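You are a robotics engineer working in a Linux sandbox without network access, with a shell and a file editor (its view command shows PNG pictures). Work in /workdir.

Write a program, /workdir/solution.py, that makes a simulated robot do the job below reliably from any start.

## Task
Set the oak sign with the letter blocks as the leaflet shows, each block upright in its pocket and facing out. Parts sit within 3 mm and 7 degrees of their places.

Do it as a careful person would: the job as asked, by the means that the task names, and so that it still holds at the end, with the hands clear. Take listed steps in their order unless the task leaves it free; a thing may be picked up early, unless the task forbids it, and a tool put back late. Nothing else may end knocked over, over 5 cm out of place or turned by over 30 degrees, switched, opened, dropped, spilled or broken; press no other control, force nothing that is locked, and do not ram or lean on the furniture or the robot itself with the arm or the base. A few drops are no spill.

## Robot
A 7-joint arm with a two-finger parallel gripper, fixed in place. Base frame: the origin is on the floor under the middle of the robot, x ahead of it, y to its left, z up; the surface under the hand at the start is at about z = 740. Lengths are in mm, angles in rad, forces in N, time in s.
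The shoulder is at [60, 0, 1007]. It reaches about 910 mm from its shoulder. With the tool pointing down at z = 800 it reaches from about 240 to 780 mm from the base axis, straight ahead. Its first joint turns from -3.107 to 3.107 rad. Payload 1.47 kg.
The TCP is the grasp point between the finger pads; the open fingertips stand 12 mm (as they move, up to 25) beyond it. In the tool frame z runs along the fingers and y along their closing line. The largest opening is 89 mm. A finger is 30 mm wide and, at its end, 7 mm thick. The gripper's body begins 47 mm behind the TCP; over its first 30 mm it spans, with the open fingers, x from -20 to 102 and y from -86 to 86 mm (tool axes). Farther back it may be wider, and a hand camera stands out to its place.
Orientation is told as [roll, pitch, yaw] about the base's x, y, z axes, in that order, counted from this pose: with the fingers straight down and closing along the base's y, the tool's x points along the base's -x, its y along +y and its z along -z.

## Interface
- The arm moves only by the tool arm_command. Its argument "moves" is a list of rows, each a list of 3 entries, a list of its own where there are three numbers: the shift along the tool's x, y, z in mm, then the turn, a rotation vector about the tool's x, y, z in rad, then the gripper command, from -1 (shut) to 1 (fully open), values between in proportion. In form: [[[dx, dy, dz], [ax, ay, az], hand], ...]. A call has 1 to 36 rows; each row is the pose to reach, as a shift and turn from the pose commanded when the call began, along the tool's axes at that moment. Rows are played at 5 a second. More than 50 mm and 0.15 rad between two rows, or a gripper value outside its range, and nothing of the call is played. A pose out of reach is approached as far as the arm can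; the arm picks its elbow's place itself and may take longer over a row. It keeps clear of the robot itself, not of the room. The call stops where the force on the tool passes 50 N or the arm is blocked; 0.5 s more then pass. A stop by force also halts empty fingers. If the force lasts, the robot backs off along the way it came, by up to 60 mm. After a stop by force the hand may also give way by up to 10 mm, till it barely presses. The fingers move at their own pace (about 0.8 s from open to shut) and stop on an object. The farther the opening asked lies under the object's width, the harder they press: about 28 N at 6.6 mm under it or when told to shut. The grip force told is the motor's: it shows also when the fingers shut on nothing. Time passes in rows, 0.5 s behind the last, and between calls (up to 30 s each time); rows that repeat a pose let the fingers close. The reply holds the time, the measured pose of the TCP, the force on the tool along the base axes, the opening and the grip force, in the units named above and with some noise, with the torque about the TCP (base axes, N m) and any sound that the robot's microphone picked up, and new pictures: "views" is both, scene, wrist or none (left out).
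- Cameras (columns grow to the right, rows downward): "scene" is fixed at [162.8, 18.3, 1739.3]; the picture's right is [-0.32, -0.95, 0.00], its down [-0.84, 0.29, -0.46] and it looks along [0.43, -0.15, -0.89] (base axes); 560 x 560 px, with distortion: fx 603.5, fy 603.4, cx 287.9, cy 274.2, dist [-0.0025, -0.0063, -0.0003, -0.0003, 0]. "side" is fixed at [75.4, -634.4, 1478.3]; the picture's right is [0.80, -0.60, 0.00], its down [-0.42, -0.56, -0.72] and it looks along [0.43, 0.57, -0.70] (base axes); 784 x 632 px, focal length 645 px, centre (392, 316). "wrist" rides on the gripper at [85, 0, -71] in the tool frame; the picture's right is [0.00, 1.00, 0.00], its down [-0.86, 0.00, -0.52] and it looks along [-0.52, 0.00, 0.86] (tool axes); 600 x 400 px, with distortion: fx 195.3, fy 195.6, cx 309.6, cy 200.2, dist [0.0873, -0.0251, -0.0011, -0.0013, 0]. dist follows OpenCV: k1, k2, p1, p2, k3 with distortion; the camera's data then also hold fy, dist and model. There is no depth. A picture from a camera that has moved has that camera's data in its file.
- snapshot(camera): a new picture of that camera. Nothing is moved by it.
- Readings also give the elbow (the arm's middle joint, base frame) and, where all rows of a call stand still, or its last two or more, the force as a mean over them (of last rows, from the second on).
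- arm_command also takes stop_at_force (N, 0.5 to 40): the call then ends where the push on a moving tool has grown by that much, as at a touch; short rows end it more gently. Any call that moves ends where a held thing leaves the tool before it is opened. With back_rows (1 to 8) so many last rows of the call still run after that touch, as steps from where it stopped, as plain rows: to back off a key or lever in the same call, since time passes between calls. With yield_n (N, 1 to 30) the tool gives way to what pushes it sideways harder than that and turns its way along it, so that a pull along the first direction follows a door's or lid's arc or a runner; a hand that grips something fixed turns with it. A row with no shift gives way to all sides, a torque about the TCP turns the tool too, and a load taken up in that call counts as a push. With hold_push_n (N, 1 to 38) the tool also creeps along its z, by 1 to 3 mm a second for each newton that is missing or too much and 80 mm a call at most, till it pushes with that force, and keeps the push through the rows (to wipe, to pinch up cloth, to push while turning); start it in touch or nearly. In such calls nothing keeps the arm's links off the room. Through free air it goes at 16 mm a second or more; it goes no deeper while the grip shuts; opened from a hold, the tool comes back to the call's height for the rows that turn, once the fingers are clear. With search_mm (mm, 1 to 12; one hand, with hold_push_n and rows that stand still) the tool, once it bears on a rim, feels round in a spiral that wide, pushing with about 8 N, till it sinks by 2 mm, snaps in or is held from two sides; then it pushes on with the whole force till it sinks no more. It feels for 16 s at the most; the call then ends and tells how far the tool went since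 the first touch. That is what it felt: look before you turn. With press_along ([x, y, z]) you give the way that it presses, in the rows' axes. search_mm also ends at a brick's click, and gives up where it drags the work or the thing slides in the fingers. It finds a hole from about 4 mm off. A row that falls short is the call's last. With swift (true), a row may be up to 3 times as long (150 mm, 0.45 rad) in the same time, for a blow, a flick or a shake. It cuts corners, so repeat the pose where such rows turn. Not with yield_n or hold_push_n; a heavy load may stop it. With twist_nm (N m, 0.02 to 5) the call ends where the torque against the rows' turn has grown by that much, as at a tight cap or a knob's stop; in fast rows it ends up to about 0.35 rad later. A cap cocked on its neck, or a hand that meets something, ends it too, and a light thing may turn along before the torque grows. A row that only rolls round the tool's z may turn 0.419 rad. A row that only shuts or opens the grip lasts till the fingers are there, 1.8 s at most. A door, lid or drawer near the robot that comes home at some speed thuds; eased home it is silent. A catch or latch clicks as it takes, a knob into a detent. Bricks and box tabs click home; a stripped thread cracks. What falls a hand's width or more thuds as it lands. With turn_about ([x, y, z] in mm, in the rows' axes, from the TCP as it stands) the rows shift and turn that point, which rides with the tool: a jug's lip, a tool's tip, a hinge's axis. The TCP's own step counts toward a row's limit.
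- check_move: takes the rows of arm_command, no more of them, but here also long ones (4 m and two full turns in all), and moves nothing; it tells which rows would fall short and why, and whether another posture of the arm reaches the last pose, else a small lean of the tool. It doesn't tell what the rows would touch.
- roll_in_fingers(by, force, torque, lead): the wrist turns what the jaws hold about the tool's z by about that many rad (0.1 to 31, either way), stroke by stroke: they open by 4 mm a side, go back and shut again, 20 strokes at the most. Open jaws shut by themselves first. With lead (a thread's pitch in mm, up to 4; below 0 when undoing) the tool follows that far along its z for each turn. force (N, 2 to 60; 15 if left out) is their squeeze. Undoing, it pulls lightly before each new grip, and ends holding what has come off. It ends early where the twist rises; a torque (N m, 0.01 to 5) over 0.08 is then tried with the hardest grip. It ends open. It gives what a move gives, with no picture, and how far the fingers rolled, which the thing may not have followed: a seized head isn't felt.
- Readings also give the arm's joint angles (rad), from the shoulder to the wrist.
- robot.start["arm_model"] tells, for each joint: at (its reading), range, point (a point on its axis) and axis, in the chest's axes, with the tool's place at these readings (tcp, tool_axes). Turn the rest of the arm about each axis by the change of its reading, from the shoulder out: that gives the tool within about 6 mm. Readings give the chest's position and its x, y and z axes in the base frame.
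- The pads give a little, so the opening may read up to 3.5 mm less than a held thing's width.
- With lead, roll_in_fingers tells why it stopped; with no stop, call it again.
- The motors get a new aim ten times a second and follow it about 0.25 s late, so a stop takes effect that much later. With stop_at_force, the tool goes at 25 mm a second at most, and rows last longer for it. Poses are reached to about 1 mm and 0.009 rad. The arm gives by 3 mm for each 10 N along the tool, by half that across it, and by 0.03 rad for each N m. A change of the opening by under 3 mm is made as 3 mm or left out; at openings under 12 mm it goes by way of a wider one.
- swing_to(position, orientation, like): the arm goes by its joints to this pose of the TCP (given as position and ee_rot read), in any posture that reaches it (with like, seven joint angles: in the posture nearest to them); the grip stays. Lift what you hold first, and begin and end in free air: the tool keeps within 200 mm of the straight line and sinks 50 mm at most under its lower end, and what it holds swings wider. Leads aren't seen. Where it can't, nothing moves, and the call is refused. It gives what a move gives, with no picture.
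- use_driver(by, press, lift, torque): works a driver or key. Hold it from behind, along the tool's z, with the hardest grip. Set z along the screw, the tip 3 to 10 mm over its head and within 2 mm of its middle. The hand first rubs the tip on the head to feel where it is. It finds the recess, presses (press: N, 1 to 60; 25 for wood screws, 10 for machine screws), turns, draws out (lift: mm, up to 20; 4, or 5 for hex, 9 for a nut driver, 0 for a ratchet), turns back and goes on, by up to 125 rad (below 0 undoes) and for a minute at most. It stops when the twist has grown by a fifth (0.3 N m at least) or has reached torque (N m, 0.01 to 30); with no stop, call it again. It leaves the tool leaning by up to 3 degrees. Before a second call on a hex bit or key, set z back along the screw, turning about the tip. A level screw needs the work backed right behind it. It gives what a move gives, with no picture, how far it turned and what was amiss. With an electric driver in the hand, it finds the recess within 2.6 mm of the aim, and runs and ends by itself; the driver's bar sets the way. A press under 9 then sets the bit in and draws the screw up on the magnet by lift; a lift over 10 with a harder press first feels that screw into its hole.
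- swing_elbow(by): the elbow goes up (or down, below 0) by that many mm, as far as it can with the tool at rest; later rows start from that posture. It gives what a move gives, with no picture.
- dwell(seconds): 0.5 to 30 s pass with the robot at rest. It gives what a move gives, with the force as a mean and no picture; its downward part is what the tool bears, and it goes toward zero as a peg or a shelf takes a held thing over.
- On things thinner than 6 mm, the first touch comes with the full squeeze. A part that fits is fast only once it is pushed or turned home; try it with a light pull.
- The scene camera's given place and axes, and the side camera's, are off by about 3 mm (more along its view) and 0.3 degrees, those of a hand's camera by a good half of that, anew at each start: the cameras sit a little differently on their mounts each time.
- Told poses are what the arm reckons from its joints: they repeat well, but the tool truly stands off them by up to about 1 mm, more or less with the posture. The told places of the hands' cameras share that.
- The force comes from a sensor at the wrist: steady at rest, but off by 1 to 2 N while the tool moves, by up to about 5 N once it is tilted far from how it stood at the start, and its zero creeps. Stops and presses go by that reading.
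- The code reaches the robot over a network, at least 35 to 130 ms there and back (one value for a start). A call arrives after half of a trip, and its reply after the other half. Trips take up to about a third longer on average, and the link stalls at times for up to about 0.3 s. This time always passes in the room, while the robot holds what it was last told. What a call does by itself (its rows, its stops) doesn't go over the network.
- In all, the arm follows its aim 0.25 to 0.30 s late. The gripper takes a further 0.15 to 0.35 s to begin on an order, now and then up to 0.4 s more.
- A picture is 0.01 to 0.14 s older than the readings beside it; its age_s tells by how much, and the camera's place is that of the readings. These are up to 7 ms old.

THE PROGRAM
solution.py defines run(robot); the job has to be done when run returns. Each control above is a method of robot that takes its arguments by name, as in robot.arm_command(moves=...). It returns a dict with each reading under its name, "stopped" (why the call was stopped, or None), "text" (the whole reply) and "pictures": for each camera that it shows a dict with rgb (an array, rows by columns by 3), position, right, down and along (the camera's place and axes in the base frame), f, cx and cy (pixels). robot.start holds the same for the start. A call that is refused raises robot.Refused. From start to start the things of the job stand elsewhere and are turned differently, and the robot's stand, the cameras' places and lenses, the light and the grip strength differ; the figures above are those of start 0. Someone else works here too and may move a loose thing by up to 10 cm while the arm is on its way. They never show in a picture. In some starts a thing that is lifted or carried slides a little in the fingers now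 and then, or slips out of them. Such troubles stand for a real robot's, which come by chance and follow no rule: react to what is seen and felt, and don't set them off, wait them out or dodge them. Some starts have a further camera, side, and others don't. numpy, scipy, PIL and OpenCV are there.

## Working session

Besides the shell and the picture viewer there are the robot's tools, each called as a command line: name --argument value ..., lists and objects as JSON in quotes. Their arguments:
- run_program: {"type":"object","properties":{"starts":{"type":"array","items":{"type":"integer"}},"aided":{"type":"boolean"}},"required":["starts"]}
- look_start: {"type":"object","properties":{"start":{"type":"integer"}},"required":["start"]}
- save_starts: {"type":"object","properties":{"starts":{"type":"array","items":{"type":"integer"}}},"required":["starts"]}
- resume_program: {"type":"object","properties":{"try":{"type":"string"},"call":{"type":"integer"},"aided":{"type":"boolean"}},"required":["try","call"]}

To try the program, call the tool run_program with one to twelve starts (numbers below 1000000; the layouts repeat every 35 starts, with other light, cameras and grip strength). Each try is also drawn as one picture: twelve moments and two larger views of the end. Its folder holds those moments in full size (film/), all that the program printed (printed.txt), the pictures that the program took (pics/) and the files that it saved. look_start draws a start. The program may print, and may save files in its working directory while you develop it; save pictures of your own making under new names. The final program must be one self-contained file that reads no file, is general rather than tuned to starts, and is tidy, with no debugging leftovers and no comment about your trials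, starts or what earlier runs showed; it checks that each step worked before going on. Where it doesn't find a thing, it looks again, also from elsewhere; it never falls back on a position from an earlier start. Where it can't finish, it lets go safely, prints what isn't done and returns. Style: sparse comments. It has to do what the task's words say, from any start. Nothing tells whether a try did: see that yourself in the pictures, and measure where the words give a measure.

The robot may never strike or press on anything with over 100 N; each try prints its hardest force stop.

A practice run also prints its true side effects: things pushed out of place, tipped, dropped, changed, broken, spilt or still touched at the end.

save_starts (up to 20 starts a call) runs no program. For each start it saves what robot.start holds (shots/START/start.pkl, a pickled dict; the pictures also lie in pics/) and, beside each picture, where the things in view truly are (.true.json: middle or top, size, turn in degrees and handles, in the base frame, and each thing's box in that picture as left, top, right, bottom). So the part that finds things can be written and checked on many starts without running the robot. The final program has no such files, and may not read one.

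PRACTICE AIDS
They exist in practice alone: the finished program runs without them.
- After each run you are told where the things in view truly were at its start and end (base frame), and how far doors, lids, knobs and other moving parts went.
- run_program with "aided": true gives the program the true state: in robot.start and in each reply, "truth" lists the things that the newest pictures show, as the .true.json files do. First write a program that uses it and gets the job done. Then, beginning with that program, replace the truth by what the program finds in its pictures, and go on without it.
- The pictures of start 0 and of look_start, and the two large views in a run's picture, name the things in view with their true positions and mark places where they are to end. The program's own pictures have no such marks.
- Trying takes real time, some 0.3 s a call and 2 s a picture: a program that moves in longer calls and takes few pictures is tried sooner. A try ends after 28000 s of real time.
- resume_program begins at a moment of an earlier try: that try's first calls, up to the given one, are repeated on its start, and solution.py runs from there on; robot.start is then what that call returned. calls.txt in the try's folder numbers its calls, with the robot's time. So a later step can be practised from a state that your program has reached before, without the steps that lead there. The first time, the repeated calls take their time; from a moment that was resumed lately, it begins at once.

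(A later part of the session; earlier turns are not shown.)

View /workdir/runs/023_start7019/film.png

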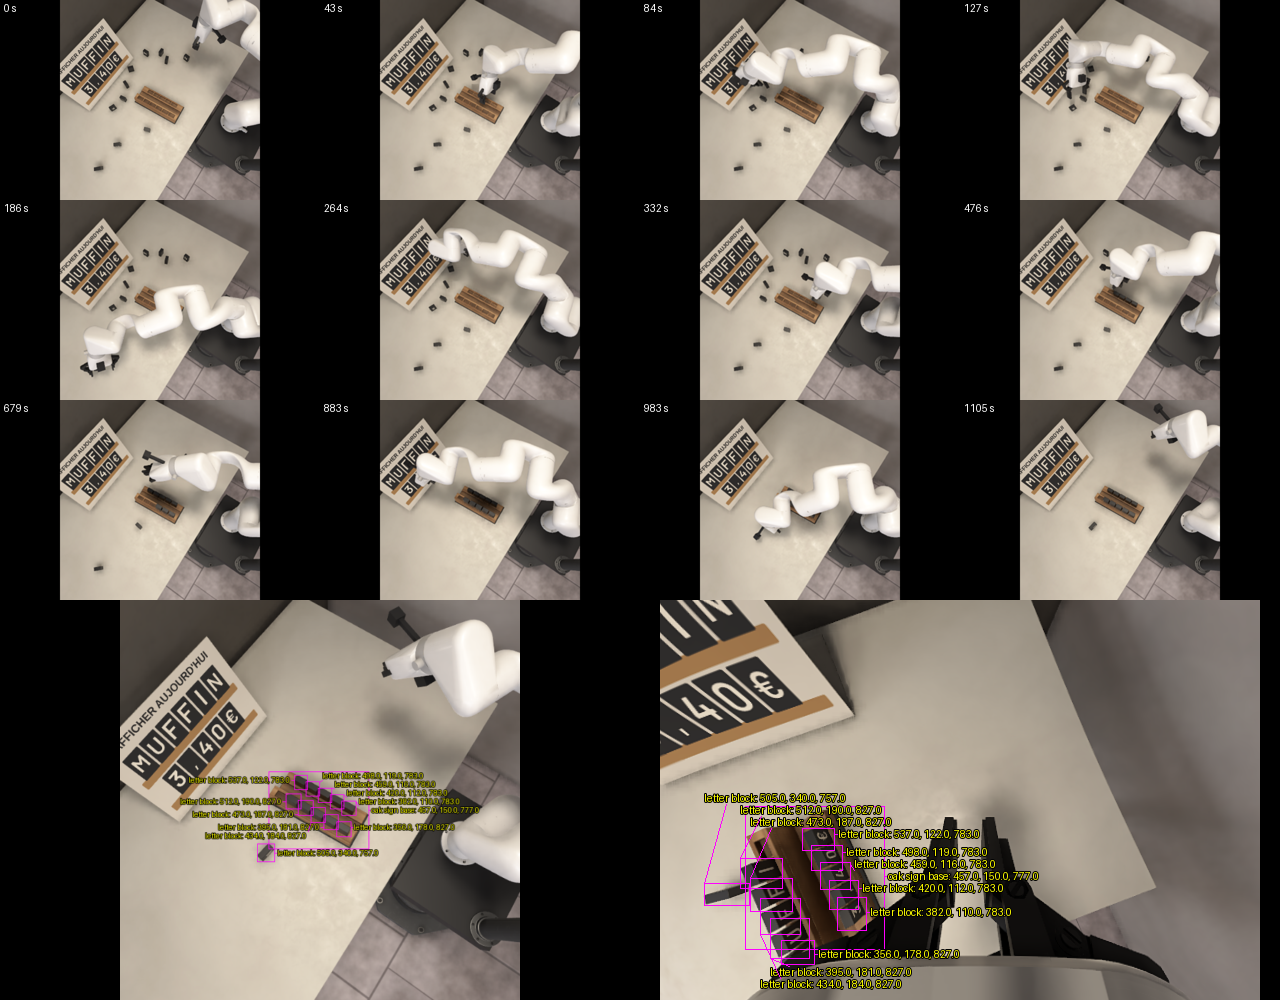

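```bash
cd /workdir && ls src; wc src/*; sed -n 1,520p k.py
```

```text
a_geom.py
b_model.py
c_kin.py
d_see.py
e_find.py
f_arm.py
g_plan.py
h_job.py
z_dev.py
  142   596  4423 src/a_geom.py
   58   404  2475 src/b_model.py
   82   487  4269 src/c_kin.py
  218  1363 10566 src/d_see.py
  246  1574 12645 src/e_find.py
   62   205  2272 src/f_arm.py
  295  2049 16322 src/g_plan.py
  385  2064 19156 src/h_job.py
  133   758  6565 src/z_dev.py
 1621  9500 78693 total
"""Sets letter blocks into the pockets of a two-tier oak sign, as a leaflet shows them.

Poses are 4x4 matrices in mm. A box is a pair of a pose and half sizes. Sign, leaflet and
blocks have x along the reading direction, z up, and their front towards -y.
"""
import itertools
from collections import namedtuple

import cv2
import numpy as np
from scipy import ndimage
from scipy.spatial import cKDTree
from scipy.spatial.transform import Rotation

X, Y, Z = np.eye(3)
TOOL_DOWN = np.diag([-1.0, 1.0, -1.0])
CORNERS = np.array(list(itertools.product((-1.0, 1.0), repeat=3)))


# ---------------------------------------------------------------- geometry

def shift(x=0.0, y=0.0, z=0.0):
    pose = np.eye(4)
    pose[:3, 3] = x, y, z
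    return pose


def turn(vector):
    pose = np.eye(4)
    pose[:3, :3] = cv2.Rodrigues(np.asarray(vector, float))[0]
    return pose


def frame(origin, x, z):
    """The pose with this z axis whose x axis is nearest to x."""
    z = unit(z)
    y = unit(np.cross(z, x))
    pose = shift(*origin)
    pose[:3, :3] = np.column_stack([np.cross(y, z), y, z])
    return pose


def unit(v):
    return v / np.maximum(np.linalg.norm(v, axis=-1, keepdims=True), 1e-9)


def heading(pose):
    return np.arctan2(pose[1, 0], pose[0, 0])


def inv(pose):
    return np.linalg.inv(pose)


def apply(pose, points):
    return np.asarray(points) @ pose[:3, :3].T + pose[:3, 3]


def nudge(step):
    return shift(*step[:3]) @ turn(step[3:])


def step_between(a, b):
    """Shift and rotation vector from pose a to pose b, in a's axes."""
    d = inv(a) @ b
    return np.r_[d[:3, 3], Rotation.from_matrix(d[:3, :3]).as_rotvec()]


def apart(a, b):
    step = step_between(a, b)
    return np.linalg.norm(step[:3]), np.linalg.norm(step[3:])


def line(a, b, mm, rad=0.11):
    distance, angle = apart(a, b)
    n = int(max(distance / mm, angle / rad)) + 1
    step = step_between(a, b)
    return [a @ nudge(step * (i + 1) / n) for i in range(n)]


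def span(x, y, z):
    bounds = np.array([x, y, z], float)
    return shift(*bounds.mean(1)), np.abs(bounds[:, 1] - bounds[:, 0]) / 2


def placed(pose, boxes):
    return [(pose @ at, half) for at, half in boxes]


def grown(boxes, by):
    return [(at, half + by) for at, half in boxes]


def box_distance(points, boxes):
    nearest = np.full(np.shape(points)[:-1], np.inf)
    for at, half in boxes:
        out = np.abs(apply(inv(at), points)) - half
        nearest = np.minimum(nearest, np.linalg.norm(np.maximum(out, 0), axis=-1) + np.minimum(out.max(-1), 0))
    return nearest


def ray_depth(eye, points, boxes):
    """Where the ray from the eye through each point first meets a box: 1 at the point, inf if nowhere."""
    if not boxes:
        return np.full(len(points), np.inf)
    at, half = map(np.array, zip(*boxes))
    start = (eye - at[:, None, :3, 3]) @ at[:, :3, :3]
    ray = (points - eye) @ at[:, :3, :3] + 1e-9
    a, b = (-half[:, None] - start) / ray, (half[:, None] - start) / ray
    enter, leave = np.minimum(a, b).max(-1), np.maximum(a, b).min(-1)
    return np.where((enter < leave) & (leave > 0), enter, np.inf).min(0)


def ray_hits(eye, points, boxes, beyond=False):
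    """Whether a box lies between the eye and each point (or anywhere on that ray)."""
    return ray_depth(eye, points, boxes) < (np.inf if beyond else 1)


def clearance(poses, parts, boxes, limit=30.0):
    """For each pose, the least gap between the parts that ride on it and the boxes."""
    poses = np.asarray(poses)
    gaps = np.full(len(poses), limit)
    if not len(poses) or not boxes:
        return gaps
    box_at, box_half = map(np.array, zip(*boxes))
    to_box = inv(box_at)
    for at, half in parts:
        part = poses @ at
        centre = np.einsum('bij,nj->nbi', to_box[:, :3], part[:, :, 3])
        n, b = np.nonzero((np.abs(centre) - box_half).max(-1) < limit + np.linalg.norm(half))
        if not len(n):
            continue
        own = (to_box[b, :3, :3] @ part[n, :3, :3]).transpose(0, 2, 1)
        other = np.broadcast_to(np.eye(3), own.shape)
        axes = np.concatenate([own, other, np.cross(own[:, :, None], other[:, None]).reshape(-1, 9, 3)], 1)
        axes = unit(axes + 1e-7)
        gap = (np.abs(axes @ centre[n, b][..., None]) - np.abs(axes) @ box_half[b][..., None])[..., 0]
        gap -= np.abs(axes @ own.transpose(0, 2, 1)) @ half
        np.minimum.at(gaps, n, gap.max(1))
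    return gaps


# ---------------------------------------------------------------- shapes

TABLE_Z = 740.0
BLOCK = np.array([17.0, 9.0, 23.0])
BODY = [(np.eye(4), BLOCK)]
ROUNDING = 0.3
GLYPH_RISE = 5.0
ROWS = (5, 6)  # front row, back row

POCKET_HALF = (17.6, 9.7)
POCKET_DEPTH = 11.0
POCKETS = [shift(39.0 * (i - (n - 1) / 2), y, z)
           for n, y, z in zip(ROWS, (-35.0, 35.0), (31.0, 75.0)) for i in range(n)]
OAK = [span((-130, 130), y, (6, top)) for y, top in (((-52, 52), 20), ((-52, -18), 31), ((18, 52), 75))]
PLATE = [span((-135, 135), (-58.5, 56.5), (0, 6))]
LEDGE = [span((-135, 135), y, (0, 6)) for y in ((-58.5, -52), (52, 56.5))] \
    + [span(x, (-52, 52), (0, 6)) for x in ((-135, -130), (130, 135))]

SHEET = shift(0, -96, 6) @ turn(-X * np.pi / 6)
BARS = [(SHEET @ shift(z=v), (189.0, 11.5)) for v in (40.5, 148.5)]
TILES = [(SHEET @ shift(58.8 * (i - (n - 1) / 2), 0, v), (26.0, 40.0))
         for n, v in zip(ROWS, (90.0, 199.0)) for i in range(n)]
STAND = placed(SHEET, [span((-212, 212), (8, 120), (-8, 230))]) + [span((-212, 212), (0, 100), (0, 110))]
LEAFLET = placed(SHEET, [span((-212, 212), (-2, 60), (-8, 302))]) + STAND
LEAFLET_DARK = placed(SHEET, [span((-212, 212), (-2, 60), (50, 302))]) + STAND
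WALL = [span((-1500, 1500), (0, 400), (0, 900))]

FULL_OPENING = 89.0
CAMERA_IN_TOOL = frame([85, 0, -71], Y, np.array([-0.518, 0, 0.856]))
HAND_BACK = [span((-39, 39), (-53, 53), (-190, -90)), span((-62, -30), (-18, 18), (-117, -75)),
             span((70, 112), (-17, 17), (-100, -58)), span((30, 90), (-8, 8), (-130, -85))]


def fingertip(opening):
    """How far the fingertips stand beyond the TCP."""
    return np.sqrt(55 ** 2 - (opening / 2 - 9) ** 2) - 30


def hand_front(opening):
    """The fingers and the palm, which the wrist camera sees."""
    y, tip = opening / 2, fingertip(opening)
    finger = [span((-15, 15), (y, y + 7), (tip - 44, tip)),
              span((-15, 15), (y + 6, y + 14), (tip - 44, tip - 10)),
              span((-15, 15), (y + 2, y + 20), (tip - 72, tip - 39)),
              span((-12, 12), (y + 2, y + 32), (tip - 72, tip - 52)),
              span((-7, 7), (45, 56 + 0.345 * opening), (-88, -37 - 0.2 * max(opening - 26, 0)))]
    return finger + placed(turn(Z * np.pi), finger) + [span((-24, 24), (-52, 52), (-90, -46))]


def hand(opening):
    return hand_front(opening) + HAND_BACK


def seat(index):
    """Where a block sits in the sign."""
    return POCKETS[index] @ shift(z=BLOCK[2] - POCKET_DEPTH)


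# ---------------------------------------------------------------- kinematics

class Chain:
    """The arm's kinematics, for many postures at once. Solutions keep the elbow up."""

    SOLVED = [0, 1, 3, 4, 5]
    LEAST_ELBOW_BEND = 0.66
    MOST_ELBOW_BEND = 2.85

    def __init__(self, start):
        model = start['arm_model']
        axes = np.array(start['chest axes'], float)
        chest = frame(start['chest position'], axes[0], axes[2])
        self.at = np.array(model['at'])
        self.points = apply(chest, model['point'])
        self.axes = unit(np.array(model['axis']) @ chest[:3, :3].T)
        self.tool = tool_pose(start)
        self.shoulder = self.points[0]
        self.low, self.high = (np.array(model['range']) + [0.2, -0.2]).T
        self.low[3], self.high[3] = self.LEAST_ELBOW_BEND, self.MOST_ELBOW_BEND
        forearm = frame(self.points[5], self.axes[5], self.axes[4])
        wrist = frame(self.points[5], self.tool[:3, 3] - self.points[5], self.axes[6])
        self.links = {4: placed(forearm, [span((-100, 100), (-42, 42), (-170, 42)), span((-55, 55), (-50, 50), (-380, -170))]),
                      5: placed(wrist, [span((-42, 116), (-44, 44), (-42, 42)), span((20, 116), (-40, 40), (0, 70))])}

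    def forward(self, joints):
        """The tool's poses, and how each link has moved since the start."""
        moved = [np.eye(4)]
        for point, axis, angle in zip(self.points, self.axes, (np.atleast_2d(joints) - self.at).T):
            k = np.cross(np.eye(3), axis)
            step = np.tile(np.eye(4), (len(angle), 1, 1))
            step[:, :3, :3] += np.sin(angle)[:, None, None] * k + (1 - np.cos(angle))[:, None, None] * (k @ k)
            step[:, :3, 3] = point - step[:, :3, :3] @ point
            moved.append(moved[-1] @ step)
        return moved[-1] @ self.tool, np.stack(moved[1:], 1)

    def solve(self, poses):
        """Joint angles for the poses, and whether each pose is reached."""
        poses = np.asarray(poses).reshape(-1, 4, 4)
        goal, along = poses[:, :3, 3], poses[:, :3, 2]
        wrist = goal - 250 * along - self.shoulder
        joints = np.tile([0, 0.2, 0, 1.7, 0, 1.2, 0], (len(poses), 1))
        joints[:, 0] = np.arctan2(wrist[:, 1], wrist[:, 0])
        reached = np.zeros(len(poses), bool)
        todo = np.arange(len(poses))
        for _ in range(30):
            tool, moved = self.forward(joints[todo])
            axes = np.einsum('nkij,kj->nki', moved[..., :3, :3], self.axes)
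            points = np.einsum('nkij,kj->nki', moved[..., :3, :3], self.points) + moved[..., :3, 3]
            tip, z = tool[:, None, :3, 3], tool[:, None, :3, 2]
            error = np.c_[goal[todo] - tip[:, 0], 300 * (along[todo] - z[:, 0])]
            done = np.linalg.norm(error, axis=1) < 0.3
            reached[todo[done]] = True
            jac = np.concatenate([np.cross(axes, tip - points), 300 * np.cross(axes, z)], 2)[:, self.SOLVED]
            step = np.linalg.solve(jac @ jac.transpose(0, 2, 1) + 100 * np.eye(5), jac @ error[..., None])[..., 0]
            step /= np.maximum(1, np.abs(step).max(1, keepdims=True, initial=0) / 0.4)
            joints[np.ix_(todo, self.SOLVED)] += step
            joints = np.clip(joints, self.low, self.high)
            todo = todo[~done]
            if not len(todo):
                break
        rest = self.forward(joints)[0][:, :3, :3].transpose(0, 2, 1) @ poses[:, :3, :3]
        joints[:, 6] = np.arctan2(rest[:, 1, 0], rest[:, 0, 0])
        return joints, reached & (np.abs(joints[:, 4]) < 2.0)

    @staticmethod
    def steady(joints):
        """False where joint 3 lines up with joint 1, and joint 7 with joint 5: there the arm can start to shake."""
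        return (np.abs(joints[:, 1]) > 0.3) | (np.abs(joints[:, 5] + 0.12) > 0.26) | (np.abs(joints[:, 4]) > 0.9)

    def clearance(self, joints, boxes):
        """For each posture, the least gap between the boxes and the forearm or wrist."""
        moved = self.forward(joints)[1]
        return np.min([clearance(moved[:, joint], parts, boxes) for joint, parts in self.links.items()], 0)


def tool_pose(reading):
    pose = shift(*reading['position'])
    pose[:3, :3] = Rotation.from_euler('xyz', reading['ee_rot']).as_matrix() @ TOOL_DOWN
    return pose


# ---------------------------------------------------------------- pictures

GAMMA = 2.2


class View:
    """A wrist picture, with the boxes of the hand that stand in it."""

    def __init__(self, picture, hand_boxes, mount):
        self.told = frame(picture['position'], np.array(picture['right']), np.array(picture['along']))
        self.pose = self.told @ mount
        self.hand = hand_boxes
        self.focal = np.array([picture['f'], picture.get('fy', picture['f'])])
        self.centre = np.array([picture['cx'], picture['cy']]) - 0.5
        self.distortion = picture.get('dist', np.zeros(5))
        linear = cv2.GaussianBlur(np.asarray(picture['rgb'], np.float32) ** GAMMA, (0, 0), 0.6)
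        bright = linear.min(2) >= np.percentile(linear.min(2), 75)
        linear /= np.maximum(np.median(linear[bright], 0), 1)
        self.light = linear.mean(2)
        self.blueness = linear[..., 2] - linear[..., 0]
        self.light_or_oak = np.maximum(self.light, -0.5 * self.light - 8 * self.blueness)
        self.rgb = linear ** (1 / GAMMA)
        self.grey = self.rgb.mean(2)
        self.oak = self.rgb[..., 0] - self.rgb[..., 2] > np.maximum(0.3 * self.grey + 0.02, 0.1)
        ground = cv2.morphologyEx(np.where(self.oak, 0.8, self.grey), cv2.MORPH_CLOSE, np.ones((91, 91), np.uint8))
        dark = ((self.grey < 0.55 * ground) & ~self.oak).astype(np.uint8)
        self.dark = cv2.morphologyEx(dark, cv2.MORPH_CLOSE, cv2.getStructuringElement(cv2.MORPH_ELLIPSE, (7, 7)))

    @property
    def eye(self):
        return self.pose[:3, 3]

    def project(self, points, pose=None):
        pose = self.pose if pose is None else pose
        q = (np.asarray(points) - pose[:3, 3]) @ pose[:3, :3]
        depth = np.maximum(q[..., 2], 1e-3)
        x, y = q[..., 0] / depth, q[..., 1] / depth
        k1, k2, p1, p2, k3 = self.distortion
        r2 = np.minimum(x * x + y * y, 3.5)
        gain = 1 + r2 * (k1 + r2 * (k2 + r2 * k3))
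        x, y = np.clip(x, -3, 3), np.clip(y, -3, 3)
        u = x * gain + 2 * p1 * x * y + p2 * (r2 + 2 * x * x)
        v = y * gain + 2 * p2 * x * y + p1 * (r2 + 2 * y * y)
        return np.stack([u, v], -1) * self.focal + self.centre

    def sees(self, points, boxes=(), margin=2.0):
        pixels = self.project(points)
        seen = ((pixels > 4) & (pixels < np.array(self.grey.shape[::-1]) - 5)).all(-1)
        seen[seen] = ~ray_hits(self.eye, points[seen], grown(self.hand, margin) + list(boxes))
        return seen

    def covered(self, boxes):
        """The pixels on which the boxes fall."""
        mask = np.zeros(self.grey.shape, np.uint8)
        for at, half in boxes:
            counts = np.ceil(half / 25).astype(int)
            for cell in np.ndindex(*counts):
                corners = apply(at, (2 * np.array(cell) + 1 + CORNERS) * half / counts - half)
                if ((corners - self.eye) @ self.pose[:3, 2] > 1).all():
                    cv2.fillConvexPoly(mask, cv2.convexHull(np.rint(self.project(corners)).astype(np.int32)), 1)
        return mask > 0

    def at(self, image, points):
        return sample(image, self.project(points))

    def sharpness(self, plane):
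        """Pixels per mm on the x-z plane of a pose, in the worst direction; 0 from behind."""
        if (self.eye - plane[:3, 3]) @ plane[:3, 1] > 0:
            return 0.0
        pixels = self.project(apply(plane, [0 * X, X, Z]))
        return np.linalg.svd(pixels[1:] - pixels[0], compute_uv=False)[1]


def sample(image, pixels):
    return ndimage.map_coordinates(np.asarray(image, np.float32), np.moveaxis(pixels[..., ::-1], -1, 0), order=1)


def raster(plane, half, step):
    """Points on the x-z plane of a pose, laid out like a picture of it."""
    x, z = np.meshgrid(np.arange(-half[0], half[0] + 1e-3, step), np.arange(half[1], -half[1] - 1e-3, -step))
    return apply(plane, np.stack([x, 0 * x, z], -1))


# ---------------------------------------------------------------- fitting shapes to edges
# An edge sample is three rows: its point, the way the edge runs, and the way the picture's value rises.

def edge(pose, middle, axis, half, rising, spacing):
    n = max(2, int(2 * half / spacing))
    points = middle + np.outer(np.linspace(2 - half, half - 2, n), axis)
    rotation = pose[:3, :3]
    return np.stack(np.broadcast_arrays(apply(pose, points), rotation @ axis, rotation @ rising), 1)


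def silhouette(box, eye, spacing):
    """A box's outline, save that of faces seen at a grazing angle, which mirror the ground."""
    at, half = box
    local, axes = apply(inv(at), eye), np.eye(3)
    found = [np.zeros((0, 3, 3))]
    for (i, j, k), a, b in itertools.product(((0, 1, 2), (1, 2, 0), (2, 0, 1)), (-1, 1), (-1, 1)):
        out = a * axes[i] + b * axes[j]
        sight = unit(local - out * half)
        if min(a * sight[i], b * sight[j]) < 0.02 and max(a * sight[i], b * sight[j]) > 0.25:
            found.append(edge(at, out * half, axes[k], half[k], out, spacing / np.hypot(sight[i], sight[j])))
    return np.concatenate(found)


def border(pose, half, axes, spacing):
    return np.concatenate([edge(pose, side * half[i] * axes[i], axes[1 - i], half[1 - i], side * axes[i], spacing)
                           for i in (0, 1) for side in (-1, 1)])


def block_edges(solid, dark):
    """A block's outline, save where it is hidden or has something dark behind it."""
    def edges(view, pose):
        e = silhouette((pose, BLOCK - ROUNDING), view.eye, 2.3)
        points = e[:, 0]
        dark_behind = ray_depth(view.eye, points, grown(dark, 3) + grown(view.hand, 1.5)) < ray_depth(view.eye, points, solid)
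        return [(e[view.sees(points, solid) & ~dark_behind], view.light_or_oak, 0.09, True)]
    return edges


def sign_edges(beside, riding):
    """The pockets' rims and the oak's outline, save where boxes beside the sign or riding on it hide them."""
    def edges(view, pose):
        others = grown(beside + placed(pose, riding), 2.5)
        oak = grown(placed(pose, OAK), -0.5)
        rims = np.concatenate([border(pose @ pocket, POCKET_HALF, (X, Y), 4.0) for pocket in POCKETS])
        outer = np.concatenate([silhouette(box, view.eye, 6.0) for box in placed(pose, OAK)])
        free = view.sees(outer[:, 0], others) & ~ray_hits(view.eye, outer[:, 0], oak, True)
        return [(rims[view.sees(rims[:, 0], others + oak)], view.light, 0.006, False),
                (outer[free], view.blueness, 0.008, False)]
    return edges


def leaflet_edges(view, pose):
    e = np.concatenate([border(pose @ at, half, (X, Z), 12.0) for at, half in TILES])
    return [(e[view.sees(e[:, 0])], view.light, 0.03, False)]


def find_edges(view, samples, image, least_slope, from_black, reach):
    """The steepest rise within reach pixels across each sample: its pixel, normal and whether there is one.

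    A rise from black is picked by its ratio, which passes over shadows, and white print is left out.
    """
    points, runs, rises = samples.transpose(1, 0, 2)
    pixels = view.project(points)
    normals = unit((view.project(points + 0.1 * runs) - pixels)[:, ::-1] * [1, -1])
    normals *= np.sign(((view.project(points + 0.1 * rises) - pixels) * normals).sum(1))[:, None]
    steps = np.arange(-reach - 2, reach + 2.1, 0.5)
    profile = sample(image, pixels[:, None] + steps[:, None] * normals[:, None])
    if from_black:
        profile = np.minimum.accumulate(profile[:, ::-1], 1)[:, ::-1]
    slope, rating = (2 * ndimage.gaussian_filter1d(values, 1.4, axis=1, order=1, mode='nearest')
                     for values in (profile, np.log(profile + 0.05) if from_black else profile))
    rows, best = np.arange(len(points)), rating[:, 3:-4].argmax(1) + 3
    left, middle, right = (rating[rows, best + k] for k in (-1, 0, 1))
    found = (middle > least_slope) & (middle >= np.maximum(left, right))
    peak = best + slope[rows[:, None], best[:, None] + np.arange(3)].argmax(1)
    before, top, after = (slope[rows, peak + k] for k in (-1, 0, 1))
    offset = steps[peak] + 0.25 * np.clip((after - before) / np.maximum(2 * top - before - after, 1e-6), -1.5, 1.5)
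    return pixels + offset[:, None] * normals, normals, found


ON_TABLE = (15, 15, 0.7, 0, 0, 0.5)
ANY_WAY = (15, 15, 15, 0.5, 0.5, 0.5)
SIGN_PLAY = (2, 2, 0.7, 0, 0, 0.01)
MOUNT_PLAY = (2, 2, 2, 0.004, 0.004, 0.004)


class Fit:
    """Moves a shape, and if asked the camera on its mount, until its edges lie on those in the views.

    play holds the expected errors along and about the given axes (else the base's).
    support is the share of the visible edge samples that the pictures bear out.
    """

    def __init__(self, views, pose, edges, play, reaches, axes=None, mount=None, tolerance=1.0):
        pivot = shift(*pose[:3, 3])
        if axes is not None:
            pivot[:3, :3] = axes[:3, :3]
        rest = inv(pivot) @ pose
        scale = np.r_[play, MOUNT_PLAY if mount is not None else ()]

        def state(x):
            x = x * scale
            return pivot @ nudge(x[:6]) @ rest, None if mount is None else mount @ nudge(x[6:])

        def misses(x):
            at, camera = state(x)
            return np.concatenate([np.zeros(0)] + [
                ((view.project(apply(at, points), None if camera is None else view.told @ camera) - pixels) * normals).sum(1)
                for view, points, pixels, normals in matches])

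        x = np.zeros(len(scale))
        self.pose, self.mount = state(x)
        for reach in reaches:
            matches, self.samples = [], 0
            for view in views:
                for samples, *search in edges(view, self.pose):
                    if len(samples):
                        pixels, normals, ok = find_edges(view, samples, *search, reach)
                        matches.append((view, apply(inv(self.pose), samples[ok, 0]), pixels[ok], normals[ok]))
                        self.samples += len(samples)
            miss = misses(x)
            jac = np.column_stack([(misses(x + 1e-3 * e) - miss) * 1e3 for e in np.eye(len(x))])
            step = np.zeros(len(x))
            for _ in range(8):
                weighted = jac.T / (1 + ((miss + jac @ step) / (0.25 * reach)) ** 2)
                step = -np.linalg.solve(weighted @ jac + np.eye(len(x)), weighted @ miss + x)
            x = x + step
            self.pose, self.mount = state(x)
            if mount is not None:
                for view in views:
                    view.pose = view.told @ self.mount
        self.misses = misses(x)
        self.support = (np.abs(self.misses) < tolerance).sum() / max(self.samples, 1)


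# ---------------------------------------------------------------- finding things

Find = namedtuple('Find', 'rating pose')

CELL = 5.0
GROUND = np.stack(np.meshgrid(np.arange(-100, 1100, CELL), np.arange(-1000, 1000, CELL), 0.0, indexing='ij'), -1)[:, :, 0]
RESTING = [np.eye(4), turn(Y * np.pi / 2), turn(X * np.pi / 2)]  # on its foot, on a side, flat
FLIPS = [np.eye(4), turn(Y * np.pi), turn(Z * np.pi), turn(X * np.pi)]


def rating_of(find):
    return find.rating


def half_height(pose):
    return np.abs(pose[2, :3]) @ BLOCK


def oak_map(views, z):
    """At one height: near 1 where all views see oak, -1 where one sees something else."""
```

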